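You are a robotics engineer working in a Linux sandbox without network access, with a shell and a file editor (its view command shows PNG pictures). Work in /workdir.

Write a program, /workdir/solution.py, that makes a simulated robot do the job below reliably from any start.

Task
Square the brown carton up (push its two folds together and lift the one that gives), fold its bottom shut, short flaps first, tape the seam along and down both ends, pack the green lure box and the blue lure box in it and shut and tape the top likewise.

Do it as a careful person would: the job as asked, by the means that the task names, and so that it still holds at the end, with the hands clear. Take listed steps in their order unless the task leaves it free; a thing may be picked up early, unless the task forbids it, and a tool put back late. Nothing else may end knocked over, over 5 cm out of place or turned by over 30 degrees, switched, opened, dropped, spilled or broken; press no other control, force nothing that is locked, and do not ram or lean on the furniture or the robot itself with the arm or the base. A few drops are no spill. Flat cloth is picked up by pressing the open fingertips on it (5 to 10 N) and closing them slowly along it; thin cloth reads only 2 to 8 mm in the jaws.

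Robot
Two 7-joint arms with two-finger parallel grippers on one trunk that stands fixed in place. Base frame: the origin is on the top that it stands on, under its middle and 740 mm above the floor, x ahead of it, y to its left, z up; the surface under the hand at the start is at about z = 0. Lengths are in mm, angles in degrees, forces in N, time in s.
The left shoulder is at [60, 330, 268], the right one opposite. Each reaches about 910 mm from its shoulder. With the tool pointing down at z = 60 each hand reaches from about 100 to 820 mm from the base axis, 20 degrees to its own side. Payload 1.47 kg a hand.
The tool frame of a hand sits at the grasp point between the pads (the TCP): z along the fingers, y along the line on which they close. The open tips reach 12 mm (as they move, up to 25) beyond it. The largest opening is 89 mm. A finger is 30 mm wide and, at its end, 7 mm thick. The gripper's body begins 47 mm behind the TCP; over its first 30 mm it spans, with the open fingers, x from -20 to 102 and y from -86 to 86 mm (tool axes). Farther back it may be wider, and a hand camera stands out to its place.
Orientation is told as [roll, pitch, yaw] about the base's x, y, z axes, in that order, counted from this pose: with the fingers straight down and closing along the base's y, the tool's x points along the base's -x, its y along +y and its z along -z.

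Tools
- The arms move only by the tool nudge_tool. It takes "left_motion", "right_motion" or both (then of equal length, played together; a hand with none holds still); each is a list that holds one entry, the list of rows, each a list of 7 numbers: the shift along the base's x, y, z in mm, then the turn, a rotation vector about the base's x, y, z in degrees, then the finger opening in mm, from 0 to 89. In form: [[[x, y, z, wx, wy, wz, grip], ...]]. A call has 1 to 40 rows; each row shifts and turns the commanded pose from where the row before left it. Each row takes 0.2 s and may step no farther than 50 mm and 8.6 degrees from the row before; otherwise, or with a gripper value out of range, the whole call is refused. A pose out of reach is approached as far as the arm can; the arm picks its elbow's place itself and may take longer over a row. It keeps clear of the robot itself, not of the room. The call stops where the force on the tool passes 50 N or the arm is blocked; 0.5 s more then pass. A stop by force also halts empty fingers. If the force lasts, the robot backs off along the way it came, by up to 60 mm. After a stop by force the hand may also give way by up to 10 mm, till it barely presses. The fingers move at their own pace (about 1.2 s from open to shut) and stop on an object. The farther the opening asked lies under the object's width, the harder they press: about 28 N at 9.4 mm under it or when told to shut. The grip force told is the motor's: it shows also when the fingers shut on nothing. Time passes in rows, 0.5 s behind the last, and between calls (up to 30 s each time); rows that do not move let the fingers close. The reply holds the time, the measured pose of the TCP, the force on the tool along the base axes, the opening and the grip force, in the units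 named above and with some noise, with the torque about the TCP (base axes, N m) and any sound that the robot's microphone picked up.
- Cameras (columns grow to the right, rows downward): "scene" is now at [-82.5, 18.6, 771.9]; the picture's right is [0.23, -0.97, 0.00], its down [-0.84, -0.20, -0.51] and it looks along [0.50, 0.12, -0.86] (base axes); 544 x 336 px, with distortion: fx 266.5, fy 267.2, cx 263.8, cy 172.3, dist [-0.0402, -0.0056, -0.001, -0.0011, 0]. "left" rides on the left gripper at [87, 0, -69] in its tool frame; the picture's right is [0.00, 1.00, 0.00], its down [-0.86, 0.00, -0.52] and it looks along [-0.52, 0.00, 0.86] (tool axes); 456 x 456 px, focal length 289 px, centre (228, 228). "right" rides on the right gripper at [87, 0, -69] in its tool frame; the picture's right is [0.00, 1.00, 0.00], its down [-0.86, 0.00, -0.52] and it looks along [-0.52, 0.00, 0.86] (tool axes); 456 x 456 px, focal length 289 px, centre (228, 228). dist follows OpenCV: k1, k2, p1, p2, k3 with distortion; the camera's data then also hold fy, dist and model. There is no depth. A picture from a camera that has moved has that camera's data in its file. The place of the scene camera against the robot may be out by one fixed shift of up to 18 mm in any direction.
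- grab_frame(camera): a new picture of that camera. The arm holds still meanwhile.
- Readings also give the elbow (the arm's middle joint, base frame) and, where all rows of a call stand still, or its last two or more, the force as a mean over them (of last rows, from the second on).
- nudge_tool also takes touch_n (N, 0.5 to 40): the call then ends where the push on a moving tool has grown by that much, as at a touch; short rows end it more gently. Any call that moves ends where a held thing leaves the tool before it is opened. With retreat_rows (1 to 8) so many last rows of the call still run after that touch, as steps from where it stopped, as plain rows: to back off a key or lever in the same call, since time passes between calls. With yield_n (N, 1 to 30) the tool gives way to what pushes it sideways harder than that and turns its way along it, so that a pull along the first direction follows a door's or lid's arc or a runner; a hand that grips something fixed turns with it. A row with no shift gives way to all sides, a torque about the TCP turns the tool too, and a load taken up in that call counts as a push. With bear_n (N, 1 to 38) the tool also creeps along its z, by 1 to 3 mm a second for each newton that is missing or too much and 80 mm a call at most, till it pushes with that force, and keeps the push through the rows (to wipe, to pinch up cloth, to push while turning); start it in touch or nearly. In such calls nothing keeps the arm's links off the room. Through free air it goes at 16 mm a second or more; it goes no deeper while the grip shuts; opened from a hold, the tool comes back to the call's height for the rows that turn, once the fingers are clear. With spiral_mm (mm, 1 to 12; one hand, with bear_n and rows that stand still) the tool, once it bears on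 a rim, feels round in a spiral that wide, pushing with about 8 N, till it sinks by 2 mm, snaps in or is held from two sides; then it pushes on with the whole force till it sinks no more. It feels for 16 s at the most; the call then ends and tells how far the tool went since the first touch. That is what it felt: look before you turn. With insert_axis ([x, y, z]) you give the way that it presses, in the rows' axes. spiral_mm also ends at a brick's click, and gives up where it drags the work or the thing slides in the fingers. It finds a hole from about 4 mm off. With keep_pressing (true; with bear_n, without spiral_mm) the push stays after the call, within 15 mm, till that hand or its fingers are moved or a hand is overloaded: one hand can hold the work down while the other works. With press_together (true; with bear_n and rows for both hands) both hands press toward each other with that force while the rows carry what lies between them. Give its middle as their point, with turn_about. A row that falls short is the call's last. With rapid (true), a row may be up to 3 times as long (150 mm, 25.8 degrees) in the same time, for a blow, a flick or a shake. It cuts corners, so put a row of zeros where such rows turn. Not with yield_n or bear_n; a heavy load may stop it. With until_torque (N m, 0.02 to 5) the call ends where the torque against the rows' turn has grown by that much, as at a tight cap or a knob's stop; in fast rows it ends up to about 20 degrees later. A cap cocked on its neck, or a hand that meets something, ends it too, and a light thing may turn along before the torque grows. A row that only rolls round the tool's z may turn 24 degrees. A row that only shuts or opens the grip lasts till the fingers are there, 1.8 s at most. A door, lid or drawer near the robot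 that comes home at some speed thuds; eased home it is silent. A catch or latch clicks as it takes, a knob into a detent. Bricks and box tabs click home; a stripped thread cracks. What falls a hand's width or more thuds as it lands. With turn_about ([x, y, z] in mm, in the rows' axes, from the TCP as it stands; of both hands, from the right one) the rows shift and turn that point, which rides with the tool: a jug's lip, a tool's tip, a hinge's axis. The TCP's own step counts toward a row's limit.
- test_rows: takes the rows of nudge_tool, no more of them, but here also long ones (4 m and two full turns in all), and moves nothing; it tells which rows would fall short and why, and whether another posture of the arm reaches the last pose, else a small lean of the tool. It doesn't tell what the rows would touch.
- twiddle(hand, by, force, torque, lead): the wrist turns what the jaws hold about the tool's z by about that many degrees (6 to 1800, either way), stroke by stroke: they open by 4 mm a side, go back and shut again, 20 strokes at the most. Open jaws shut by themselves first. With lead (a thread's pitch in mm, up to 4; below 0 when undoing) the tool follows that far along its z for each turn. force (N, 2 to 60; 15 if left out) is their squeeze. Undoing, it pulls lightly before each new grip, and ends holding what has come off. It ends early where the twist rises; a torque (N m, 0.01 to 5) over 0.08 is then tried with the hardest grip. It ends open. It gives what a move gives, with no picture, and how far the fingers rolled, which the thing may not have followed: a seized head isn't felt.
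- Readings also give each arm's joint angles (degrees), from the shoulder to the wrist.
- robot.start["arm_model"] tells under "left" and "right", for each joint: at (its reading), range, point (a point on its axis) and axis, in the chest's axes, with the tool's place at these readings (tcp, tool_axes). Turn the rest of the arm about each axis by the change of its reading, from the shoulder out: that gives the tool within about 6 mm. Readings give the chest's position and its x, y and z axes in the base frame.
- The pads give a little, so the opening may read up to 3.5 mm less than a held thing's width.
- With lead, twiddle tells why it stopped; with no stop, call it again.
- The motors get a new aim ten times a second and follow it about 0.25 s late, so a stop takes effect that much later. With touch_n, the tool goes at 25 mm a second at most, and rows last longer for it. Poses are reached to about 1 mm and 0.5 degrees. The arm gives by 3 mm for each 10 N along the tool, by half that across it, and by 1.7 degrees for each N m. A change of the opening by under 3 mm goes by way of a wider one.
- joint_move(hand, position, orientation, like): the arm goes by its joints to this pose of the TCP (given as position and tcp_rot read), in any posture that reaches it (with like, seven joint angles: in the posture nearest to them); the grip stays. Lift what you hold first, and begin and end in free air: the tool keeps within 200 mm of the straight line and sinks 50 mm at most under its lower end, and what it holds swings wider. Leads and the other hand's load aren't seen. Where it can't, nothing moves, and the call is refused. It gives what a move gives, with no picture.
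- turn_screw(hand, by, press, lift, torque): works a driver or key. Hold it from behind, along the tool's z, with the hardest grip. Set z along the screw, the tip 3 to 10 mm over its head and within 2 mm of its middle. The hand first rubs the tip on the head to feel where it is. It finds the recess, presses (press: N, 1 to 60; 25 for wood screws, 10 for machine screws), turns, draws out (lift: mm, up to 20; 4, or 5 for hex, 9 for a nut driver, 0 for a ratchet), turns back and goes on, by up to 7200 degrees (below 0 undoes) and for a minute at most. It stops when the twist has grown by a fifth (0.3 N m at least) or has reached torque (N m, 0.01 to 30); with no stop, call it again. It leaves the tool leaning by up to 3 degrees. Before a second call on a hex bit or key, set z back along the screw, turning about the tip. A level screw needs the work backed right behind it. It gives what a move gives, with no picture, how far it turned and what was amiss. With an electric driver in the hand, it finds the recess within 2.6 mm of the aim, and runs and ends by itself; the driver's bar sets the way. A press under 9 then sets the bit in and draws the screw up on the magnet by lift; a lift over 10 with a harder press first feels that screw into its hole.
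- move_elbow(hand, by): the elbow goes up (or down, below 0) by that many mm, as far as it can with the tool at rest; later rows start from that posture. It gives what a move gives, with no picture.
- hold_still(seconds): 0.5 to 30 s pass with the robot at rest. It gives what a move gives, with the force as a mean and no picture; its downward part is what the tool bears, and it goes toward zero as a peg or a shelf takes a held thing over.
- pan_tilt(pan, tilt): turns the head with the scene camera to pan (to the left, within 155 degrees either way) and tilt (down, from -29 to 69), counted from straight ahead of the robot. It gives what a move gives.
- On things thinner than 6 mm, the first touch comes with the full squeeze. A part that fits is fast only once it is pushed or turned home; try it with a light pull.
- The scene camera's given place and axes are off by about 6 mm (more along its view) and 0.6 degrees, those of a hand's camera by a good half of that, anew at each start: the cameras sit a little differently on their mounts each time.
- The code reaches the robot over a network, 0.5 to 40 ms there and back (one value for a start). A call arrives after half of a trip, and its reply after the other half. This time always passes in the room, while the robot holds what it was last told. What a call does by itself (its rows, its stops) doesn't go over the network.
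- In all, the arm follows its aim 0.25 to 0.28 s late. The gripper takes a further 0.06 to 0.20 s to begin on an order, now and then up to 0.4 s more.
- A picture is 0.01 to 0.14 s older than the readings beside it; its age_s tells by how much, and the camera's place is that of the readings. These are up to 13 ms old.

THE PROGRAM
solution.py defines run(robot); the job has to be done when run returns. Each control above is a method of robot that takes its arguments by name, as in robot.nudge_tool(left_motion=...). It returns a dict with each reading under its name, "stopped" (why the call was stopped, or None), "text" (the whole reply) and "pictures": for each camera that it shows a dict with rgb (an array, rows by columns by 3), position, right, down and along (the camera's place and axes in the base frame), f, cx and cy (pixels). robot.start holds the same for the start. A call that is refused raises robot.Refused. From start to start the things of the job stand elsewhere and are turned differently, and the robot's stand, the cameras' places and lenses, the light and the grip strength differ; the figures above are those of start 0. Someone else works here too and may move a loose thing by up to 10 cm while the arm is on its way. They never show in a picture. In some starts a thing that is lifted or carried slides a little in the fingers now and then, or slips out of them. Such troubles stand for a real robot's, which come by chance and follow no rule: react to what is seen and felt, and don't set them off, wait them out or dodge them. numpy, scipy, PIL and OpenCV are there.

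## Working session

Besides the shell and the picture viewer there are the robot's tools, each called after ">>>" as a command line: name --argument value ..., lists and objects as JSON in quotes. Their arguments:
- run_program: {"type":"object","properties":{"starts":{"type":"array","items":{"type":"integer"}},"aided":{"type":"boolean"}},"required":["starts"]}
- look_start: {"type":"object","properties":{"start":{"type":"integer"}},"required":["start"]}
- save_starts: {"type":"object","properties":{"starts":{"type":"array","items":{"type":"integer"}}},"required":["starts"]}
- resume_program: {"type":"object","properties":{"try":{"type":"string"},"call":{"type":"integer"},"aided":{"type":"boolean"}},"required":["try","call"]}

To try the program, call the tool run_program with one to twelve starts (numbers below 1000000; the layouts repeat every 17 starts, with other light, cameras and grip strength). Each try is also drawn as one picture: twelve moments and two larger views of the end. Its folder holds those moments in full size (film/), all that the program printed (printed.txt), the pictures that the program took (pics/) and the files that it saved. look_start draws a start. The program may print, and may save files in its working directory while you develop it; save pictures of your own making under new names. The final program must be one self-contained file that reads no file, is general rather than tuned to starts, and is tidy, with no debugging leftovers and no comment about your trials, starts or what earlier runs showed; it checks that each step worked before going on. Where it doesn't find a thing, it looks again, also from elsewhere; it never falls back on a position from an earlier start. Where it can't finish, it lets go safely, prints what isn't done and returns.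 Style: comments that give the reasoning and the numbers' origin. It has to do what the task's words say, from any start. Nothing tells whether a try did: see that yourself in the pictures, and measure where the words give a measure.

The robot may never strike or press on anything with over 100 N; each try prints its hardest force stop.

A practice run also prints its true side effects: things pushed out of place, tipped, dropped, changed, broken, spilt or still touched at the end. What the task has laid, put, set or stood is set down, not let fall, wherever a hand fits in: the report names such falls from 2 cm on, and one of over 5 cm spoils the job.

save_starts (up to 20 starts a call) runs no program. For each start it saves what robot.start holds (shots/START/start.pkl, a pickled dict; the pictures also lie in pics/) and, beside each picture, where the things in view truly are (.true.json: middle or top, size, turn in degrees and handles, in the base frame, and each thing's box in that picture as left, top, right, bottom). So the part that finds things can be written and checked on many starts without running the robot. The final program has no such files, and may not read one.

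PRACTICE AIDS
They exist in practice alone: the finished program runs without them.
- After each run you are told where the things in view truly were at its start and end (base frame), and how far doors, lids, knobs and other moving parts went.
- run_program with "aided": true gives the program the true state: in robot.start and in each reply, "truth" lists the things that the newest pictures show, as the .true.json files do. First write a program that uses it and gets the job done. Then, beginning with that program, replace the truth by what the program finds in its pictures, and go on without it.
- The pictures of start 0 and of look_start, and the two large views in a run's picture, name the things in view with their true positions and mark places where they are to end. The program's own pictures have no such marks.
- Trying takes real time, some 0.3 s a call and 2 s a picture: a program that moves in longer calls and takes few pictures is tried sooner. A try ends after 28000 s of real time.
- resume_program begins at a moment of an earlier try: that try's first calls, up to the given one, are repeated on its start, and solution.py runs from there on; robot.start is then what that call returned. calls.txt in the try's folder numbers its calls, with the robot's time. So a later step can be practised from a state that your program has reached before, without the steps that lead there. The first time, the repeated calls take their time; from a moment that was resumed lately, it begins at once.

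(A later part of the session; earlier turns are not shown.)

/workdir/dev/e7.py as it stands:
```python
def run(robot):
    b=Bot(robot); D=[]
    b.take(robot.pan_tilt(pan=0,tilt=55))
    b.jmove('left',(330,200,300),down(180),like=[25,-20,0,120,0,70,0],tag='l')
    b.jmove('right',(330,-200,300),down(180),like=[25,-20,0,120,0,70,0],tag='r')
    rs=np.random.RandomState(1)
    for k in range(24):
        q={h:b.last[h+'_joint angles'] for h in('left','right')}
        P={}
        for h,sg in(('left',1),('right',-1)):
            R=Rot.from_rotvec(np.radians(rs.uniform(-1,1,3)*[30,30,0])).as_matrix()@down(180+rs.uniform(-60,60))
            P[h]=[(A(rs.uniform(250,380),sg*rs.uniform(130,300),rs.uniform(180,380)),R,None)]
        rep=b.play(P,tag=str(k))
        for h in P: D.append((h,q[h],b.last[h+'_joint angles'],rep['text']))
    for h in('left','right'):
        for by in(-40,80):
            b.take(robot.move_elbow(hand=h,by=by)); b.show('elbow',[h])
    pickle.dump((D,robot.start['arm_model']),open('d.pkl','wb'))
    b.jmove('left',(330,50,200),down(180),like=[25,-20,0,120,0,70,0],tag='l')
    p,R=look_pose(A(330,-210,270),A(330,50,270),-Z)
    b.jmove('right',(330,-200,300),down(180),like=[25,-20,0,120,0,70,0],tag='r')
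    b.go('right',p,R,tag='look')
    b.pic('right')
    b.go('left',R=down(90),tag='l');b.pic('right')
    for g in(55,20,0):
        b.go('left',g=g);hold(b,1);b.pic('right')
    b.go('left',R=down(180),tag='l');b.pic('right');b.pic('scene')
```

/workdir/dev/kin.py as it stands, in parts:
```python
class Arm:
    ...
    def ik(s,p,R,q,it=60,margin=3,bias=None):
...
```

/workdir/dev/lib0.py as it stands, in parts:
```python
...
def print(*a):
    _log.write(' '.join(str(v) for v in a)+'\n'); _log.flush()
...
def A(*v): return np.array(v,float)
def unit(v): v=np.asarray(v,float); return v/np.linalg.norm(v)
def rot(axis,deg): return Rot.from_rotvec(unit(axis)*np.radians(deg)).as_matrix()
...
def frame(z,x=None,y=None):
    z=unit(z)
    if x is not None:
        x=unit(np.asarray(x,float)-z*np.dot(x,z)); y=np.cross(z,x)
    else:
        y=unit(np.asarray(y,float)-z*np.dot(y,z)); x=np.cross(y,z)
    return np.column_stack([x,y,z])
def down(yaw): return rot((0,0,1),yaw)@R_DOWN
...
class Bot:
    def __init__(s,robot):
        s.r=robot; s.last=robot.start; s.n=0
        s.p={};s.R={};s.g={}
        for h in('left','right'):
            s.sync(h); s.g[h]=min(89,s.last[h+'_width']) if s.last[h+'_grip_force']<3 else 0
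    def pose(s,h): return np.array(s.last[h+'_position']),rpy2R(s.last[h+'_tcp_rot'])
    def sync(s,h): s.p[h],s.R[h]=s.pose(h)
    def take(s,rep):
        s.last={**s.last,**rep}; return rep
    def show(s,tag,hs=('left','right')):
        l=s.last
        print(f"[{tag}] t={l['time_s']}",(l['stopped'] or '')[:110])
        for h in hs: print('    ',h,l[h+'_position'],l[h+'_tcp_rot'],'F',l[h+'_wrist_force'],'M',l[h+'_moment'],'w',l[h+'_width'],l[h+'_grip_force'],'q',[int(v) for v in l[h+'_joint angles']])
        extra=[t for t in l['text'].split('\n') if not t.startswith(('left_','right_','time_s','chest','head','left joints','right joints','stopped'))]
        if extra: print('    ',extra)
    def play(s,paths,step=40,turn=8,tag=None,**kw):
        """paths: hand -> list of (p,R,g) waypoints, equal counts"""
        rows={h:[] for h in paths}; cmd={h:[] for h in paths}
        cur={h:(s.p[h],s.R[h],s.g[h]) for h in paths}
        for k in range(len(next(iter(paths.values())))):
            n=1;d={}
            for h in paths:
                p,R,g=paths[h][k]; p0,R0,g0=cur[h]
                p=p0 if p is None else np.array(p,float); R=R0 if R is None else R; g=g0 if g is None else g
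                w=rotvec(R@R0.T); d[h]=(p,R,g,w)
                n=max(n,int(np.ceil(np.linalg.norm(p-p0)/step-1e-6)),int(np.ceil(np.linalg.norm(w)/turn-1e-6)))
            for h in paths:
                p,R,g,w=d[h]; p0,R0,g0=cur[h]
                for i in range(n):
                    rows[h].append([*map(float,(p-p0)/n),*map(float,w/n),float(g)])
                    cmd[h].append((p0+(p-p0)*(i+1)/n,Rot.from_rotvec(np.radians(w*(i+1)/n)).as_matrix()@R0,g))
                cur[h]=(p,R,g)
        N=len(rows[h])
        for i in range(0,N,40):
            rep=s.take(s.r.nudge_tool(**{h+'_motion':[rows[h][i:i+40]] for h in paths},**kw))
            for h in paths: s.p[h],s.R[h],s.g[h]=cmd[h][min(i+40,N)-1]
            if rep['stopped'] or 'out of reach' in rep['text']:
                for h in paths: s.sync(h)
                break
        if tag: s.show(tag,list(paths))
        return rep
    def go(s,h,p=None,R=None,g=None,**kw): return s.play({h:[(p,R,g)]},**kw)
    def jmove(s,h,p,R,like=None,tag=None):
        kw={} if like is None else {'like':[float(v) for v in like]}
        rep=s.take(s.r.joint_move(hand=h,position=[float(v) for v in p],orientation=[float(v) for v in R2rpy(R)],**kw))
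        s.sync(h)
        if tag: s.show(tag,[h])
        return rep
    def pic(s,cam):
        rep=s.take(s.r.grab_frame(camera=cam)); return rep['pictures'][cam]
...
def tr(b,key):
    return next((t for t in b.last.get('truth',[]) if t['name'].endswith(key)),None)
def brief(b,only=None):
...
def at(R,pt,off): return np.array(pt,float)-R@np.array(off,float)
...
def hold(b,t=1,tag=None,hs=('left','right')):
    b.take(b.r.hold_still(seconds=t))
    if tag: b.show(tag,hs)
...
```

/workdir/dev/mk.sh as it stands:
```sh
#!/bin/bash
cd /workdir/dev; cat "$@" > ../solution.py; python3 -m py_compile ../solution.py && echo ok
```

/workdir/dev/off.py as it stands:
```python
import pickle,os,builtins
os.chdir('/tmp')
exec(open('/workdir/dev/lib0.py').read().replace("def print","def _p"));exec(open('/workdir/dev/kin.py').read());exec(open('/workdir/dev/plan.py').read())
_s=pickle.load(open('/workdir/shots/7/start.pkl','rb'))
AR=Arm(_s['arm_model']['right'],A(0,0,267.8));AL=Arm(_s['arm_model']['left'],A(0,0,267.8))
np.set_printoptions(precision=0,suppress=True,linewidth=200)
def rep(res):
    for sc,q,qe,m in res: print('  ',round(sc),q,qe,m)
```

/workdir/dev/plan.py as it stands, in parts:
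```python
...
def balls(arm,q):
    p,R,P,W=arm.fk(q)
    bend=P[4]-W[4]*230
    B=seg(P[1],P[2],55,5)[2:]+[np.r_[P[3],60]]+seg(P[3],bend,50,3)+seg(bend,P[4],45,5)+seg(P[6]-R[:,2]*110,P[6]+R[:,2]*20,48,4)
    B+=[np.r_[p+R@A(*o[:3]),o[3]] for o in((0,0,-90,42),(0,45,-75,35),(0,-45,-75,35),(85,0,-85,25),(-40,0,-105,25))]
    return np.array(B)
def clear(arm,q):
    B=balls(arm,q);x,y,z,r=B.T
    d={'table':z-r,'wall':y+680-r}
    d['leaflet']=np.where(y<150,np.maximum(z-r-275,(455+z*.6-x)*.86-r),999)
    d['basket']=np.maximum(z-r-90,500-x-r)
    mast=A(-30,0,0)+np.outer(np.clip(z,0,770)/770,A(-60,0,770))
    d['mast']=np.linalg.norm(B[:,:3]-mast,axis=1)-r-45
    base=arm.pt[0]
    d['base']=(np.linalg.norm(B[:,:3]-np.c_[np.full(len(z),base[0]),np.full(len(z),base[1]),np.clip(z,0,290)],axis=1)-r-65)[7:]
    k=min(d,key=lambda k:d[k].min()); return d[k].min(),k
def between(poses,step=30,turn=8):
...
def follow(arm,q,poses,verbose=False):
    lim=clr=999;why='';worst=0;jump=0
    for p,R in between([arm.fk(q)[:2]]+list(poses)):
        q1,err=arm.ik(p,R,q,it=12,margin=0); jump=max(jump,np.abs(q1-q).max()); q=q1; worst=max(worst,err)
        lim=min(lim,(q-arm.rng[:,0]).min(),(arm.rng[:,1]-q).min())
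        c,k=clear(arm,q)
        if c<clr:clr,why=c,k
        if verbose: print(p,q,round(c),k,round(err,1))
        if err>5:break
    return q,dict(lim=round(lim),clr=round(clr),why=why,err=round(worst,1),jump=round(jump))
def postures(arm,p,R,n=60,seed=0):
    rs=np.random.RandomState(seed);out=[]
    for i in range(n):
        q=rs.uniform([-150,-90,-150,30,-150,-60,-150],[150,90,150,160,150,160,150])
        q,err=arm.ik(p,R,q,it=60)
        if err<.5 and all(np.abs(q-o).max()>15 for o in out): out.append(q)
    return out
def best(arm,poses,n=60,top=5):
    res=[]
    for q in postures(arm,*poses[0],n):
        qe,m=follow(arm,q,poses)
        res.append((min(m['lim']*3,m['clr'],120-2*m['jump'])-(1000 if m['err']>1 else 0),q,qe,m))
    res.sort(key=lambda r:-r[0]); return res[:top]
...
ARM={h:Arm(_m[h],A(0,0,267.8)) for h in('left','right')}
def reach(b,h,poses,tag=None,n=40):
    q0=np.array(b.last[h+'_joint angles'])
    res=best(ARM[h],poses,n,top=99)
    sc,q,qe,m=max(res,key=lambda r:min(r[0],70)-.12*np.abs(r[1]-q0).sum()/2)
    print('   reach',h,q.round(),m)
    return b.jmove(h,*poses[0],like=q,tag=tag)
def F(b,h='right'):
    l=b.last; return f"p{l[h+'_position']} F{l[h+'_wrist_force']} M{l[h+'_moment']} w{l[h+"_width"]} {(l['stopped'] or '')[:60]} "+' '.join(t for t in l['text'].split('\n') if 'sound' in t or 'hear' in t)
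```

View /workdir/v/a.png

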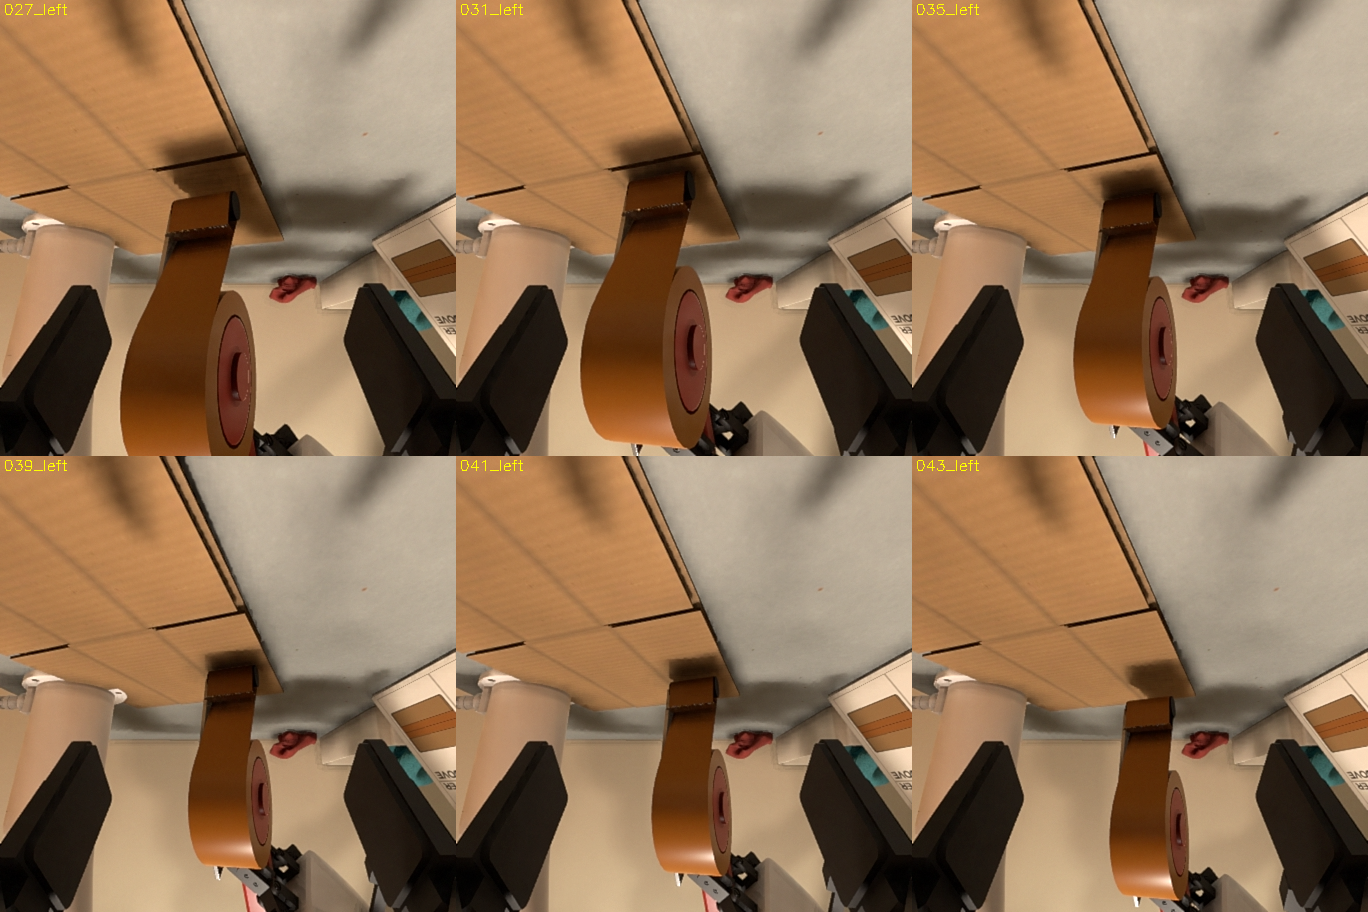

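```bash
cd /workdir/dev; cat > t.py <<'E'
exec(open('/workdir/dev/off.py').read())
u=Y;E=(-15,0,24.5)
RL=frame(-Z,x=u); RR=frame(-Z,x=-u)
for x0,yl in ((300,40),(310,60)):
  pl=A(x0,yl,0)
  path=[(at(RR,pl-u*385+Z*150,E),RR),(at(RR,pl-u*385+Z*1,E),RR)]+[(at(RR,pl-u*(220+150*np.cos(t))+Z*150*np.sin(t),E),RR) for t in np.radians(np.arange(0,140,10))]
  print('R');rep(best(AR,path,40,3))
  R2=rot(X,-30)@RL
  path=[(at(RL,pl+Z*150,E),RL),(at(RL,pl+Z*1,E),RL),(at(R2,pl+Z*18,E),R2),(at(R2,pl+Z*118+u*130,E),R2)]
  print('L',R2[:,2]*100);rep(best(AL,path,40,3))
E
python3 t.py | sed 's/np.float64//; s/  */ /g'
```

```text
R
 23 [-82. 69. 118. 146. 124. -87. -22.] [-23. 51. 95. 128. 125. -71. 11.] {'lim': 8, 'clr': 23, 'why': 'wall', 'err': (0.1), 'jump': 7}
 21 [ 21. -51. -27. 162. -22. 67. 103.] [ 50. -19. -7. 152. -3. 47. 136.] {'lim': 7, 'clr': 44, 'why': 'base', 'err': (0.1), 'jump': 11}
 18 [-22. -47. 14. 163. 11. 64. 73.] [ -7. -29. 51. 151. 29. 53. 111.] {'lim': 6, 'clr': 40, 'why': 'base', 'err': (0.0), 'jump': 10}
L [ 0. -50. -87.]
 38 [-12. 38. 85. 115. 139. -68. -0.] [-77. 64. 111. 149. 132. -49. -22.] {'lim': 27, 'clr': 38, 'why': 'table', 'err': (0.1), 'jump': 10}
 27 [-31. -53. 68. 139. 50. 76. 98.] [-35. -48. 43. 166. 65. 74. 54.] {'lim': 14, 'clr': 27, 'why': 'mast', 'err': (0.1), 'jump': 11}
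 23 [ 149. 55. -112. 139. 51. 77. 97.] [ 144. 49. -136. 166. 66. 75. 54.] {'lim': 14, 'clr': 23, 'why': 'mast', 'err': (0.1), 'jump': 10}
R
 33 [-78. 65. 117. 144. 125. -84. -20.] [-17. 50. 91. 122. 125. -71. 9.] {'lim': 11, 'clr': 34, 'why': 'wall', 'err': (0.1), 'jump': 6}
 27 [ 25. -48. -25. 161. -21. 65. 106.] [ 52. -15. -6. 148. -2. 47. 137.] {'lim': 9, 'clr': 52, 'why': 'base', 'err': (0.1), 'jump': 11}
 24 [-19. -45. 16. 162. 12. 63. 77.] [ -8. -24. 53. 147. 25. 51. 116.] {'lim': 8, 'clr': 50, 'why': 'base', 'err': (0.3), 'jump': 10}
L [ 0. -50. -87.]
 38 [-18. 38. 88. 117. 138. -68. -2.] [-79. 66. 109. 147. 132. -52. -27.] {'lim': 27, 'clr': 38, 'why': 'table', 'err': (0.1), 'jump': 10}
 29 [ 149. 51. -114. 141. 48. 74. 96.] [ 142. 44. -139. 165. 61. 73. 51.] {'lim': 16, 'clr': 29, 'why': 'table', 'err': (0.1), 'jump': 13}
 23 [-30. -50. 66. 141. 47. 72. 97.] [-36. -43. 40. 165. 61. 71. 52.] {'lim': 15, 'clr': 23, 'why': 'table', 'err': (0.2), 'jump': 16}
```

```bash
cd /workdir/dev; cat > e8.py <<'E'
def flat(b):
    w=tr(b,'back wall'); pr=A(*w['pivot']); v=unit(-A(*w['axis'])); u=np.cross(Z,v); pr[2]=0
    return pr,u,v
def run(robot):
    b=Bot(robot)
    b.take(robot.pan_tilt(pan=0,tilt=62))
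    b.jmove('left',A(330,200,300),down(180),like=[25,-20,0,120,0,70,0])
    b.jmove('right',A(360,-400,300),down(180),like=[0,-20,0,120,0,70,0])
    b.pic('scene')
    pr,u,v=flat(b); c=pr+u*240; yaw=np.degrees(np.arctan2(v[1],v[0]))
    reach(b,'left',[(c+Z*150,down(yaw-90)),(c+Z*20,down(yaw-90)),(A(305,-70,20),down(-90))])
    b.go('left',c+Z*30)
    b.go('left',c+Z*10,touch_n=3,step=3)
    b.go('left',b.p['left']+A(0,0,-3))
    b.go('left',A(305,-70,b.p['left'][2]),down(-90),step=15)
    b.go('left',b.p['left']+A(0,0,150),g=0)
    b.pic('left');brief(b,'bw')
    pr,u,v=flat(b); pl=pr+370*u
    RL=frame(-Z,x=u); RR=frame(-Z,x=-u)
    E=(-15,0,24.5)
    b.jmove('left',at(RL,pl+u*15+Z*150,E),RL,like=[20,-15,25,140,10,60,130],tag='jl')
    b.go('right',g=0)
    b.jmove('right',at(RR,pr-u*15+Z*150,E),RR,like=[25,-48,-25,161,-21,65,106],tag='jr')
    b.play({'left':[(at(RL,pl+u*15+Z*8,E),RL,0),(at(RL,pl+u*15+Z*1,E),RL,0)],'right':[(at(RR,pr-u*15+Z*8,E),RR,0),(at(RR,pr-u*15+Z*1,E),RR,0)]},step=20)
    b.go('left',at(RL,pl+Z*1,E),step=5)
    b.go('right',at(RR,pr+u*10+Z*1,E),step=3,touch_n=8)
    p0=b.p['right'].copy()
    b.go('right',p0+u*14,step=3);print(F(b))
    def arc(th):
        t=np.radians(th); r=np.interp(th,[80,120],[150,135]); return -u*(r*np.cos(t)+4*np.sin(t))+Z*r*np.sin(t)+u*np.interp(th,[2,10,30,80,110],[14,14,5,5,0])
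    def to(a,c,look=True):
        b.play({'right':[(p0+u*14+arc(t)-arc(2),None,None) for t in np.linspace(a,c,int(abs(c-a)/3)+2)[1:]]})
        print(c,F(b))
        if look: b.pic('scene');brief(b,'bw lw rw')
    to(2,30,0);to(30,55)
    R2=rot(np.cross(u,Z),-35)@RL
    b.go('left',at(R2,pl+Z*19,E),R2,turn=4,tag='tilt')
    to(55,80);to(80,100)
    b.go('left',b.p['left']+u*100+Z*60);b.pic('scene');brief(b,'bw lw rw')
    to(100,120);to(120,138);to(138,100);to(100,70);to(70,50)
E
./mk.sh lib0.py kin.py plan.py e8.py
```

```text
ok
```

>>> run_program --starts '[12]' --aided true

```text
start 12: the program ran to its end; ended at 62 s after 38 calls; force stops 0; side effects: none; picture: runs/020_start12/film.png
truly, at the start (base frame, mm): green lure box middle [311.0, 236.0, 16.0], turned -118.0 degrees; brown carton inside top [129.0, -136.0, 79.0], turned -67.0 degrees; blue lure box middle [183.0, 260.0, 16.0], turned 107.0 degrees; carton leaflet middle [584.0, -159.0, 133.0], turned -89.0 degrees; red sock middle [437.0, 363.0, 22.0]; teal t-shirt middle [626.0, -580.0, 39.0]; shirt basket middle [622.0, -576.0, 35.0], turned -90.0 degrees; yellow wiping cloth middle [581.0, 176.0, 22.0]; brown carton back top flap middle [297.0, -226.0, 11.0], turned to 0.0 degrees (shut 90.0, open 0.0); washing basket middle [622.0, 264.0, 25.0], turned -90.0 degrees; blue wiping cloth middle [624.0, 318.0, 21.0]; brown carton back wall middle [222.0, -259.0, 11.0], turned to 178.0 degrees (shut 90.0, open 0.0); red sock middle [420.0, -670.0, 24.0]; red tape gun middle [177.0, -525.0, 29.0], turned 1.0 degrees; brown carton left top flap middle [220.0, -58.0, 8.0], turned to 0.0 degrees (shut 90.0, open 0.0); brown carton front top flap middle [237.0, -89.0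, 2.0], turned to 0.0 degrees (shut 90.0, open 0.0)
truly, at the end (base frame, mm): brown carton middle [168.0, -119.0, 2.0], turned -66.0 degrees; green lure box middle [311.0, 236.0, 16.0], turned -118.0 degrees; brown carton inside top [134.0, -134.0, 79.0], turned -66.0 degrees; blue lure box middle [183.0, 260.0, 16.0], turned 107.0 degrees; brown carton left wall middle [153.0, -87.0, 8.0], turned to 2.0 degrees (shut 90.0, open 0.0); brown carton left bottom flap middle [83.0, -118.0, 8.0], turned to -0.1 degrees (shut 90.0, open 0.0); brown carton left top flap middle [224.0, -55.0, 8.0], turned to 0.2 degrees (shut 90.0, open 0.0); brown carton right wall middle [243.0, -288.0, 4.0], turned to 2.0 degrees (shut 90.0, open 0.0); brown carton back wall middle [229.0, -256.0, 11.0], turned to 178.0 degrees (shut 90.0, open 0.0); brown carton right bottom flap middle [173.0, -319.0, 4.0], turned to 0.1 degrees (shut 90.0, open 0.0); brown carton front bottom flap middle [94.0, -152.0, 2.0], turned to 0.3 degrees (shut 90.0, open 0.0); brown carton back bottom flap middle [155.0, -289.0, 11.0], turned to -0.1 degrees (shut 90.0, open 0.0); brown carton front top flap middle [242.0, -86.0, 2.0], turned to -0.1 degrees (shut 90.0, open 0.0); brown carton right top flap middle [314.0, -256.0, 5.0], turned to 0.1 degrees (shut 90.0, open 0.0); brown carton back top flap middle [303.0, -222.0, 11.0], turned to 0.3 degrees (shut 90.0, open 0.0); red tape gun middle [177.0, -525.0, 29.0], turned 1.0 degrees
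truly, parts that move: brown carton back top flap turns from 90 (shut) to 0 (open) degrees: 0 at the start, 0 to 0.3 on the way, 0.3 at the end; brown carton back wall turns from 90 (shut) to 0 (open) degrees: 178 at the start, 170.9 to 178 on the way, 178 at the end; brown carton left top flap turns from 90 (shut) to 0 (open) degrees: 0 at the start, 0 to 0.2 on the way, 0.2 at the end; brown carton front top flap turns from 90 (shut) to 0 (open) degrees: 0 at the start, -0.1 to 0 on the way, -0.1 at the end; brown carton back bottom flap turns from 90 (shut) to 0 (open) degrees: 0 at the start, -0.1 to 10.8 on the way, -0.1 at the end; brown carton left wall turns from 90 (shut) to 0 (open) degrees: 2 at the start, 2 to 9.1 on the way, 2 at the end; brown carton front bottom flap turns from 90 (shut) to 0 (open) degrees: 0 at the start, 0 to 7.5 on the way, 0.3 at the end; brown carton left bottom flap turns from 90 (shut) to 0 (open) degrees: 0 at the start, -6.5 to 0 on the way, -0.1 at the end
```

```bash
cd /workdir; dev/pr; dev/last 3 1 'scene' 9
```

```text
/workdir/runs/020_start12
   reach left [ 46.  47.  56.  82. 140. -72.  39.] {'lim': 23, 'clr': 60, 'why': 'table', 'err': np.float64(0.2), 'jump': 7}
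      T bw:178.0@[266,-360,9]
[jl] t=27.2 
     left [106.8, 7.0, 174.3] [0.0, -0.4, -66.5] F [-0.1, 0.2, 0.6] M [0.01, -0.05, -0.02] w 0.0 22.0 q [19, -46, 56, 147, 40, 68, 161]
[jr] t=31.6 
     right [277.3, -387.1, 174.7] [0.2, 0.1, 113.5] F [-0.7, 0.7, -0.7] M [0.02, 0.01, -0.03] w 0.1 19.4 q [31, -65, -40, 162, -36, 79, 86]
p[270.7, -364.7, 27.1] F[5.6, -14.3, -0.4] M[-0.24, -0.1, 0.03] w0.1  
30 p[266.1, -358.1, 94.6] F[10.5, -23.1, -8.7] M[-0.66, -0.32, 0.01] w0.1  
55 p[244.5, -310.9, 143.0] F[0.1, 0.4, -0.1] M[0.01, 0.05, 0.01] w0.1  
      T bw:178.0@[274,-356,9] lw:2.0@[184,-155,9]
[tilt] t=45.5 
     left [110.5, -0.7, 26.9] [0.2, -11.0, -66.4] F [0.0, 0.1, -0.2] M [0.02, 0.01, 0.04] w 0.0 21.9 q [0, -22, 96, 159, 64, 18, 151]
     ["left hand out of reach, approached as far as the arm can: row 4 (row 4: the arm would meet the robot's body; short by 1.0 mm and 4.0 degrees)"]
80 p[220.9, -256.4, 168.0] F[0.6, 0.7, -0.3] M[0.01, -0.04, -0.02] w0.1  
      T bw:178.0@[274,-356,9] lw:2.0@[184,-155,9]
100 p[202.3, -212.8, 160.4] F[0.1, 0.2, -0.2] M[-0.04, -0.03, -0.02] w0.1  
      T bw:178.0@[274,-356,9] lw:2.0@[184,-155,9]
      T bw:178.0@[274,-356,9] lw:2.0@[184,-155,9]
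120 p[185.3, -174.8, 136.3] F[0.2, 0.0, 0.2] M[0.0, -0.02, -0.01] w0.1  
      T bw:178.0@[274,-356,9] lw:2.0@[184,-155,9]
138 p[172.9, -143.8, 110.5] F[-0.4, -0.3, -0.7] M[0.0, 0.01, 0.0] w0.1  
      T bw:178.0@[274,-356,9] lw:2.0@[184,-155,9]
100 p[202.0, -212.8, 160.5] F[-0.8, 0.2, -0.7] M[0.01, 0.01, -0.01] w0.1  
      T bw:178.0@[274,-356,9] lw:2.0@[184,-155,9]
70 p[230.7, -279.2, 160.9] F[1.2, 0.0, 0.6] M[-0.04, 0.0, 0.03] w0.1  
      T bw:178.0@[274,-356,9] lw:2.0@[184,-155,9]
50 p[248.8, -319.6, 134.5] F[-0.1, 0.1, 1.1] M[0.02, 0.02, -0.01] w0.1  
      T bw:178.0@[274,-356,9] lw:2.0@[184,-155,9]
```

View /workdir/v/a.png

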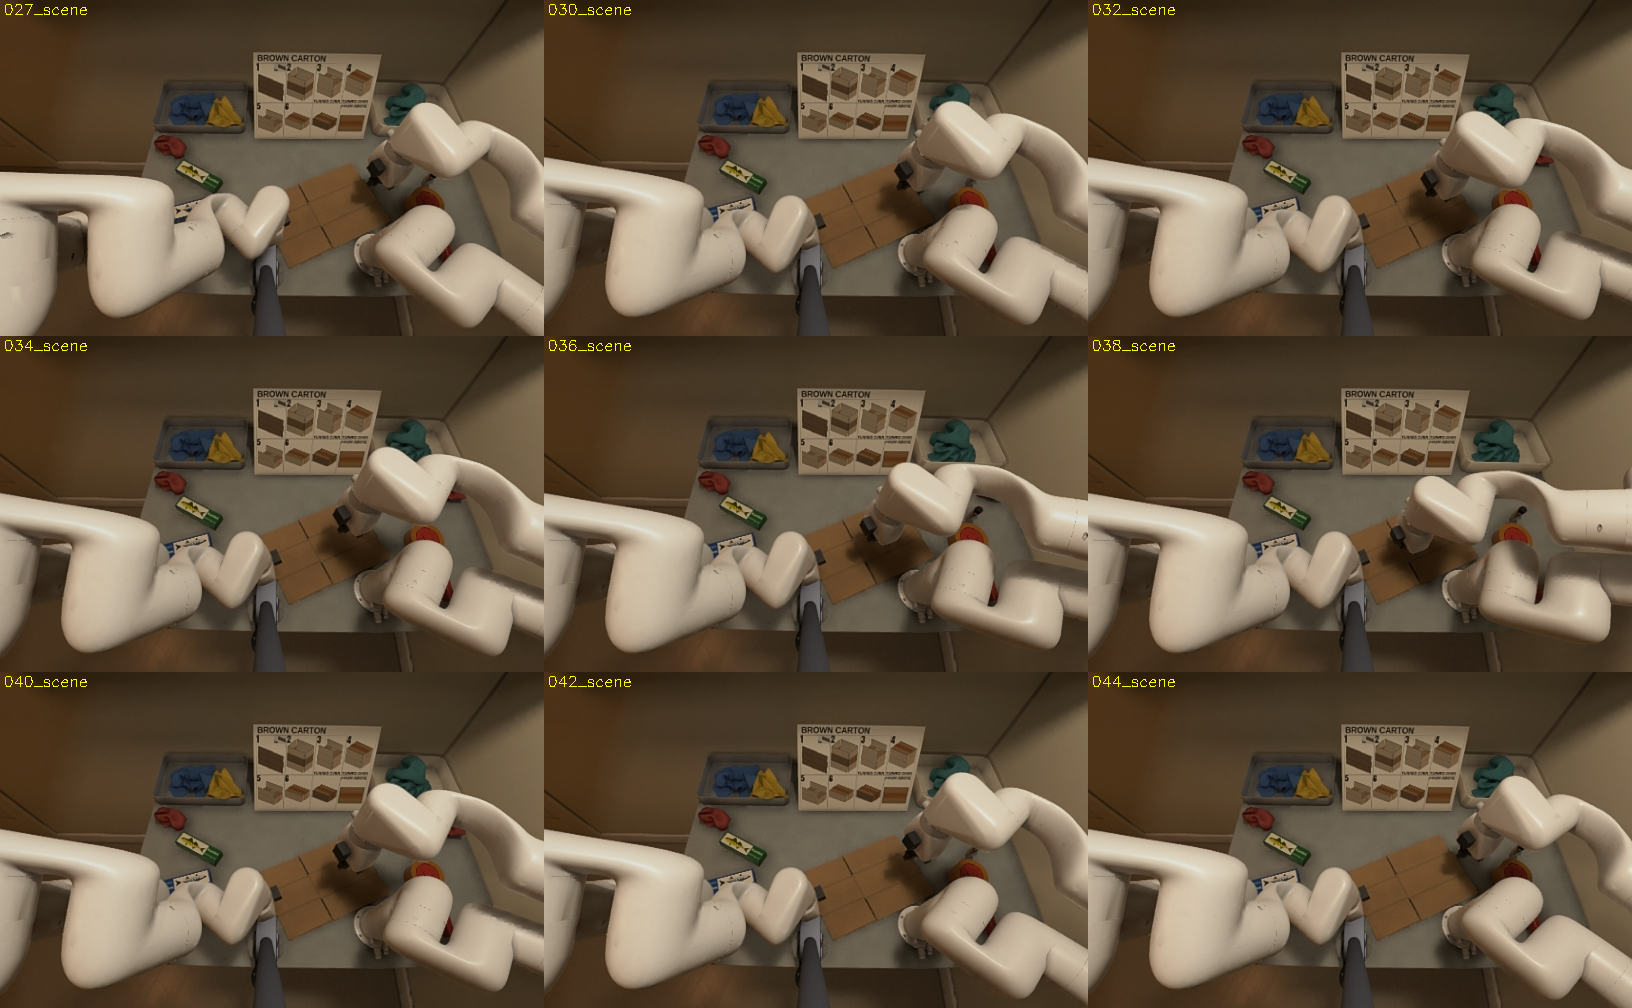

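```bash
cd /workdir/dev; python3 - <<'E'
s=open('e8.py').read()
s=s.replace("""    b.go('left',c+Z*30)
    b.go('left',c+Z*10,touch_n=3,step=3)
    b.go('left',b.p['left']+A(0,0,-3))
    b.go('left',A(305,-70,b.p['left'][2]),down(-90),step=15)
""","""    b.go('left',c+Z*30);print(F(b,'left'))
    b.go('left',c+Z*10,touch_n=3,step=3);print(F(b,'left'))
    b.go('left',A(305,-70,b.p['left'][2]),down(-90),step=15,bear_n=8,tag='drag');b.sync('left')
""").replace("""    pr,u,v=flat(b); pl=pr+370*u
""","""    pr,u,v=flat(b); pl=pr+370*u
    if pl[0]<270: return
""")
open('e8.py','w').write(s)
E
./mk.sh lib0.py kin.py plan.py e8.py; cut -c1-60 ../runs/020*/calls.txt | head -12
```

```text
ok
1 1.1 s pan_tilt
2 4.9 s joint_move
3 8.6 s joint_move
4 8.6 s grab_frame
5 14.7 s joint_move
6 16.5 s nudge_tool
7 18.6 s nudge_tool
8 19.3 s nudge_tool
9 22.0 s nudge_tool
10 23.4 s nudge_tool
11 23.4 s grab_frame
12 27.2 s joint_move
```

>>> run_program --starts '[12]' --aided true

```text
start 12: the program ran to its end; ended at 23 s after 10 calls; force stops 0; side effects: none; picture: runs/021_start12/film.png
truly, at the start (base frame, mm): green lure box middle [311.0, 236.0, 16.0], turned -118.0 degrees; brown carton inside top [129.0, -136.0, 79.0], turned -67.0 degrees; blue lure box middle [183.0, 260.0, 16.0], turned 107.0 degrees; carton leaflet middle [584.0, -159.0, 133.0], turned -89.0 degrees; red sock middle [437.0, 363.0, 22.0]; teal t-shirt middle [626.0, -580.0, 39.0]; shirt basket middle [622.0, -576.0, 35.0], turned -90.0 degrees; yellow wiping cloth middle [581.0, 176.0, 22.0]; brown carton back top flap middle [297.0, -226.0, 11.0], turned to 0.0 degrees (shut 90.0, open 0.0); washing basket middle [622.0, 264.0, 25.0], turned -90.0 degrees; blue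 wiping cloth middle [624.0, 318.0, 21.0]; brown carton back wall middle [222.0, -259.0, 11.0], turned to 178.0 degrees (shut 90.0, open 0.0); red sock middle [420.0, -670.0, 24.0]; red tape gun middle [177.0, -525.0, 29.0], turned 1.0 degrees; brown carton left top flap middle [220.0, -58.0, 8.0], turned to 0.0 degrees (shut 90.0, open 0.0); brown carton front top flap middle [237.0, -89.0, 2.0], turned to 0.0 degrees (shut 90.0, open 0.0)
truly, at the end (base frame, mm): brown carton middle [212.0, -81.0, 2.0], turned -75.0 degrees; green lure box middle [311.0, 236.0, 16.0], turned -118.0 degrees; brown carton inside top [177.0, -90.0, 79.0], turned -75.0 degrees; blue lure box middle [183.0, 260.0, 16.0], turned 107.0 degrees; brown carton front top flap middle [291.0, -60.0, 2.0], turned to 0.1 degrees (shut 90.0, open 0.0); brown carton left top flap middle [278.0, -27.0, 8.0], turned to 0.3 degrees (shut 90.0, open 0.0); brown carton left wall middle [204.0, -47.0, 8.0], turned to 2.0 degrees (shut 90.0, open 0.0); brown carton back top flap middle [329.0, -205.0, 11.0], turned to 0.0 degrees (shut 90.0, open 0.0); brown carton back wall middle [250.0, -226.0, 11.0], turned to 178.0 degrees (shut 90.0, open 0.0); brown carton right top flap middle [334.0, -240.0, 4.0], turned to 0.0 degrees (shut 90.0, open 0.0); brown carton left bottom flap middle [129.0, -67.0, 8.0], turned to 0.0 degrees (shut 90.0, open 0.0); brown carton front bottom flap middle [134.0, -102.0, 2.0], turned to 0.0 degrees (shut 90.0, open 0.0); brown carton right wall middle [259.0, -260.0, 4.0], turned to 2.0 degrees (shut 90.0, open 0.0); brown carton back bottom flap middle [172.0, -247.0, 11.0], turned to 0.0 degrees (shut 90.0, open 0.0); brown carton right bottom flap middle [184.0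, -280.0, 4.0], turned to -0.0 degrees (shut 90.0, open 0.0); carton leaflet middle [584.0, -159.0, 133.0], turned -89.0 degrees
truly, parts that move: brown carton back top flap turns from 90 (shut) to 0 (open) degrees: 0 at the start, 0 to 0 on the way, 0 at the end; brown carton back wall turns from 90 (shut) to 0 (open) degrees: 178 at the start, 178 to 178 on the way, 178 at the end; brown carton left top flap turns from 90 (shut) to 0 (open) degrees: 0 at the start, 0 to 0.3 on the way, 0.3 at the end; brown carton front top flap turns from 90 (shut) to 0 (open) degrees: 0 at the start, 0 to 0.1 on the way, 0.1 at the end; brown carton back bottom flap turns from 90 (shut) to 0 (open) degrees: 0 at the start, 0 to 0 on the way, 0 at the end; brown carton left wall turns from 90 (shut) to 0 (open) degrees: 2 at the start, 2 to 2 on the way, 2 at the end; brown carton front bottom flap turns from 90 (shut) to 0 (open) degrees: 0 at the start, 0 to 0 on the way, 0 at the end; brown carton left bottom flap turns from 90 (shut) to 0 (open) degrees: 0 at the start, 0 to 0 on the way, 0 at the end
```

```bash
cd /workdir; dev/pr
```

```text
/workdir/runs/021_start12
   reach left [ 46.  47.  56.  82. 140. -72.  39.] {'lim': 23, 'clr': 60, 'why': 'table', 'err': np.float64(0.2), 'jump': 7}
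p[171.3, -141.5, 68.2] F[-0.4, -0.9, 0.4] M[0.03, 0.02, 0.0] w88.8  
p[170.2, -139.7, 44.5] F[-0.1, 0.0, -0.4] M[-0.01, -0.01, -0.01] w88.8  
[drag] t=21.9 
     left [304.8, -72.6, 22.9] [-0.7, -0.4, -90.3] F [-1.8, -1.3, 7.7] M [-0.13, 0.38, 0.05] w 89.4 0.0 q [48, 44, 15, 88, 166, -48, -21]
      T bw:178.0@[278,-332,9]
```

```bash
cd /workdir/dev; python3 - <<'E'
s=open('lib0.py').read()
s=s.replace("""                for h in paths: s.sync(h)
                break
""","""                for h in paths: s.sync(h)
                if not ('touch_n' in kw and 'as was asked' in (rep['stopped'] or '')): print('   !!',(rep['stopped'] or '')[:100],[t[:250] for t in rep['text'].split('\\n') if 'reach' in t or 'leant' in t])
                break
            for h in paths:
                e=s.pose(h)[0]-s.p[h]
                if np.linalg.norm(e)>6 and 'bear_n' not in kw: s.show(f'off {e}',[h])
""")
s=s.replace("""        s.sync(h)
        if tag: s.show(tag,[h])""","""        s.sync(h)
        if tag or rep['stopped'] or np.linalg.norm(s.p[h]-p)>2: s.show(tag or f'jmove off {s.p[h]-p}',[h])""")
open('lib0.py','w').write(s)
E
cat > e9.py <<'E'
def run(robot):
    b=Bot(robot); b.show('start',['left'])
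    b.go('left',b.p['left']-Z*120,tag='down');hold(b,1,'h',['left'])
E
./mk.sh lib0.py kin.py plan.py e9.py
```

```text
ok
```

>>> resume_program --try "021_start12" --call 5

```text
start 12: the program ran to its end; ended at 18 s after 2 calls; force stops 0; side effects: none; picture: runs/022_start12/film.png
truly, at the start (base frame, mm): green lure box middle [311.0, 236.0, 16.0], turned -118.0 degrees; brown carton inside top [129.0, -136.0, 79.0], turned -67.0 degrees; blue lure box middle [183.0, 260.0, 16.0], turned 107.0 degrees; carton leaflet middle [584.0, -159.0, 133.0], turned -89.0 degrees; red sock middle [437.0, 363.0, 22.0]; teal t-shirt middle [626.0, -580.0, 39.0]; shirt basket middle [622.0, -576.0, 35.0], turned -90.0 degrees; yellow wiping cloth middle [581.0, 176.0, 22.0]; brown carton back top flap middle [297.0, -226.0, 11.0], turned to 0.0 degrees (shut 90.0, open 0.0); washing basket middle [622.0, 264.0, 25.0], turned -90.0 degrees; blue wiping cloth middle [624.0, 318.0, 21.0]; brown carton back wall middle [222.0, -259.0, 11.0], turned to 178.0 degrees (shut 90.0, open 0.0); red sock middle [420.0, -670.0, 24.0]; red tape gun middle [177.0, -525.0, 29.0], turned 1.0 degrees; brown carton left top flap middle [220.0, -58.0, 8.0], turned to 0.0 degrees (shut 90.0, open 0.0); brown carton front top flap middle [237.0, -89.0, 2.0], turned to 0.0 degrees (shut 90.0, open 0.0)
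truly, at the end (base frame, mm): green lure box middle [311.0, 236.0, 16.0], turned -118.0 degrees; brown carton inside top [129.0, -136.0, 79.0], turned -67.0 degrees; blue lure box middle [183.0, 260.0, 16.0], turned 107.0 degrees; brown carton left wall middle [149.0, -89.0, 8.0], turned to 2.0 degrees (shut 90.0, open 0.0); brown carton front bottom flap middle [88.0, -153.0, 2.0], turned to 0.0 degrees (shut 90.0, open 0.0); brown carton front top flap middle [237.0, -89.0, 2.0], turned to 0.0 degrees (shut 90.0, open 0.0); brown carton left bottom flap middle [78.0, -120.0, 8.0], turned to 0.0 degrees (shut 90.0, open 0.0); brown carton left top flap middle [220.0, -58.0, 8.0], turned to 0.0 degrees (shut 90.0, open 0.0); brown carton back wall middle [222.0, -259.0, 11.0], turned to 178.0 degrees (shut 90.0, open 0.0); brown carton back bottom flap middle [148.0, -291.0, 11.0], turned to 0.0 degrees (shut 90.0, open 0.0); brown carton back top flap middle [297.0, -226.0, 11.0], turned to 0.0 degrees (shut 90.0, open 0.0); brown carton right wall middle [236.0, -291.0, 4.0], turned to 2.0 degrees (shut 90.0, open 0.0); brown carton right bottom flap middle [165.0, -322.0, 4.0], turned to -0.0 degrees (shut 90.0, open 0.0); brown carton right top flap middle [307.0, -260.0, 4.0], turned to -0.0 degrees (shut 90.0, open 0.0); red tape gun middle [177.0, -525.0, 29.0], turned 1.0 degrees; red sock middle [420.0, -670.0, 24.0]
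truly, parts that move: brown carton back top flap turns from 90 (shut) to 0 (open) degrees: 0 at the start, 0 to 0 on the way, 0 at the end; brown carton back wall turns from 90 (shut) to 0 (open) degrees: 178 at the start, 178 to 178 on the way, 178 at the end; brown carton left top flap turns from 90 (shut) to 0 (open) degrees: 0 at the start, 0 to 0 on the way, 0 at the end; brown carton front top flap turns from 90 (shut) to 0 (open) degrees: 0 at the start, 0 to 0 on the way, 0 at the end; brown carton back bottom flap turns from 90 (shut) to 0 (open) degrees: 0 at the start, 0 to 0 on the way, 0 at the end; brown carton left wall turns from 90 (shut) to 0 (open) degrees: 2 at the start, 2 to 2 on the way, 2 at the end; brown carton front bottom flap turns from 90 (shut) to 0 (open) degrees: 0 at the start, 0 to 0 on the way, 0 at the end; brown carton left bottom flap turns from 90 (shut) to 0 (open) degrees: 0 at the start, 0 to 0 on the way, 0 at the end
```

```bash
cd /workdir; dev/pr; sed -n 5,7p runs/021*/calls.txt; ls runs/021*
```

```text
/workdir/runs/022_start12
[start] t=14.5 
     left [169.8, -139.5, 149.8] [0.0, -0.1, -66.4] F [-0.1, 0.1, 0.1] M [0.0, 0.06, -0.01] w 88.8 0.1 q [45, 47, 56, 82, 139, -71, 39]
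   !!  ['left hand out of reach, approached as far as the arm can: row 3 (row 3: the arm would meet the other arm; short by 40.0 mm and 0.0 degrees)']
[down] t=16.4 
     left [170.5, -141.3, 69.1] [0.0, -0.1, -66.5] F [0.9, -0.5, 0.1] M [0.0, 0.0, 0.0] w 88.8 0.0 q [65, 43, 19, 83, 163, -55, 22]
     ['left hand out of reach, approached as far as the arm can: row 3 (row 3: the arm would meet the other arm; short by 40.0 mm and 0.0 degrees)']
[h] t=17.9 
     left [170.6, -141.4, 69.4] [0.0, -0.1, -66.5] F [0.1, 0.9, 0.1] M [-0.01, -0.02, -0.03] w 88.8 0.0 q [65, 43, 19, 83, 163, -55, 22]
5 14.5 s joint_move
6 16.4 s nudge_tool
7 19.2 s nudge_tool
calls.txt
film
film.png
log.txt
pics
printed.txt
solution.py
```

```bash
cd /workdir/dev; python3 - <<'E'
s=open('plan.py').read()
s=s.replace("""    k=min(d,key""","""    ob=base*A(1,-1,1)
    d['obase']=np.linalg.norm(B[:,:3]-np.c_[np.full(len(z),ob[0]),np.full(len(z),ob[1]),np.clip(z,0,290)],axis=1)-r-90
    if OTHER[0] is not None:
        O=OTHER[0]; d['other']=(np.linalg.norm(B[:,None,:3]-O[None,:,:3],axis=2)-r[:,None]-O[None,:,3]).min(1)
    k=min(d,key""").replace("def clear(","OTHER=[None]\ndef clear(")
s=s.replace("""        q=rs.uniform([-150,-90,-150,30,-150,-60,-150],[150,90,150,160,150,160,150])
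        q,err=arm.ik(p,R,q,it=60)
        if err<.5 and""","""        q=rs.uniform([-90,-60,-90,60,-90,20,-150],[90,40,90,160,90,120,150])
        q,err=arm.ik(p,R,q,it=60)
        if err<.5 and (wild or (q[5]>-5 and abs(q[2])<115 and abs(q[4])<120 and abs(q[0])<125)) and""").replace("def postures(arm,p,R,n=60,seed=0)","def postures(arm,p,R,n=60,seed=0,wild=False)")
s=s.replace("def best(arm,poses,n=60,top=5)","def best(arm,poses,n=60,top=5,wild=False)").replace("postures(arm,*poses[0],n):","postures(arm,*poses[0],n,wild=wild):")
s=s.replace("""    res=best(ARM[h],poses,n,top=99)""","""    o='left' if h=='right' else 'right'; OTHER[0]=balls(ARM[o],b.last[o+'_joint angles'])
    res=best(ARM[h],poses,n,top=99)""").replace("err=round(worst,1)","err=round(float(worst),1)")
open('plan.py','w').write(s)
s=open('e8.py').read()
s=s.replace("down(yaw-90)","down(yaw+90)").replace("down(-90)","down(90)").replace("b.pic('left');brief(b,'bw')","b.pic('left');b.pic('scene');brief(b,'bw')")
open('e8.py','w').write(s)
E
./mk.sh lib0.py kin.py plan.py e8.py
```

```text
ok
```

>>> resume_program --try "021_start12" --call 1 --aided true

```text
start 12: the program ran to its end; ended at 59 s after 38 calls; force stops 2, the hardest at 63 N; side effects: none; picture: runs/023_start12/film.png
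truly, at the start (base frame, mm): green lure box middle [311.0, 236.0, 16.0], turned -118.0 degrees; brown carton inside top [129.0, -136.0, 79.0], turned -67.0 degrees; blue lure box middle [183.0, 260.0, 16.0], turned 107.0 degrees; carton leaflet middle [584.0, -159.0, 133.0], turned -89.0 degrees; red sock middle [437.0, 363.0, 22.0]; teal t-shirt middle [626.0, -580.0, 39.0]; shirt basket middle [622.0, -576.0, 35.0], turned -90.0 degrees; yellow wiping cloth middle [581.0, 176.0, 22.0]; brown carton back top flap middle [297.0, -226.0, 11.0], turned to 0.0 degrees (shut 90.0, open 0.0); washing basket middle [622.0, 264.0, 25.0], turned -90.0 degrees; blue wiping cloth middle [624.0, 318.0, 21.0]; brown carton back wall middle [222.0, -259.0, 11.0], turned to 178.0 degrees (shut 90.0, open 0.0); red sock middle [420.0, -670.0, 24.0]; red tape gun middle [177.0, -525.0, 29.0], turned 1.0 degrees; brown carton left top flap middle [220.0, -58.0, 8.0], turned to 0.0 degrees (shut 90.0, open 0.0); brown carton front top flap middle [237.0, -89.0, 2.0], turned to 0.0 degrees (shut 90.0, open 0.0)
truly, at the end (base frame, mm): green lure box middle [312.0, 255.0, 16.0], turned -120.0 degrees; brown carton inside top [258.0, -21.0, 79.0], turned -89.0 degrees; blue lure box middle [183.0, 260.0, 16.0], turned 107.0 degrees; brown carton right wall middle [300.0, -205.0, 4.0], turned to 2.0 degrees (shut 90.0, open 0.0); brown carton back wall middle [299.0, -170.0, 11.0], turned to 178.0 degrees (shut 90.0, open 0.0); brown carton right top flap middle [377.0, -203.0, 4.0], turned to -0.1 degrees (shut 90.0, open 0.0); brown carton right bottom flap middle [222.0, -207.0, 4.0], turned to -0.0 degrees (shut 90.0, open 0.0); brown carton back top flap middle [380.0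, -168.0, 11.0], turned to -0.0 degrees (shut 90.0, open 0.0); brown carton back bottom flap middle [218.0, -172.0, 11.0], turned to 0.3 degrees (shut 90.0, open 0.0); brown carton left wall middle [295.0, 15.0, 8.0], turned to 2.0 degrees (shut 90.0, open 0.0); brown carton left top flap middle [372.0, 17.0, 8.0], turned to 0.5 degrees (shut 90.0, open 0.0); brown carton left bottom flap middle [217.0, 13.0, 8.0], turned to 0.3 degrees (shut 90.0, open 0.0); brown carton front top flap middle [377.0, -18.0, 2.0], turned to -0.1 degrees (shut 90.0, open 0.0); brown carton front bottom flap middle [214.0, -22.0, 2.0], turned to 0.1 degrees (shut 90.0, open 0.0); red tape gun middle [177.0, -525.0, 29.0], turned 1.0 degrees; yellow wiping cloth middle [581.0, 176.0, 22.0]
truly, parts that move: brown carton back top flap turns from 90 (shut) to 0 (open) degrees: 0 at the start, 0 to 0.7 on the way, -0 at the end; brown carton back wall turns from 90 (shut) to 0 (open) degrees: 178 at the start, 178 to 178 on the way, 178 at the end; brown carton left top flap turns from 90 (shut) to 0 (open) degrees: 0 at the start, 0 to 0.5 on the way, 0.5 at the end; brown carton front top flap turns from 90 (shut) to 0 (open) degrees: 0 at the start, -0.2 to 0 on the way, -0.1 at the end; brown carton back bottom flap turns from 90 (shut) to 0 (open) degrees: 0 at the start, 0 to 0.3 on the way, 0.3 at the end; brown carton left wall turns from 90 (shut) to 0 (open) degrees: 2 at the start, 2 to 2 on the way, 2 at the end; brown carton front bottom flap turns from 90 (shut) to 0 (open) degrees: 0 at the start, 0 to 0.1 on the way, 0.1 at the end; brown carton left bottom flap turns from 90 (shut) to 0 (open) degrees: 0 at the start, 0 to 0.3 on the way, 0.3 at the end
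```

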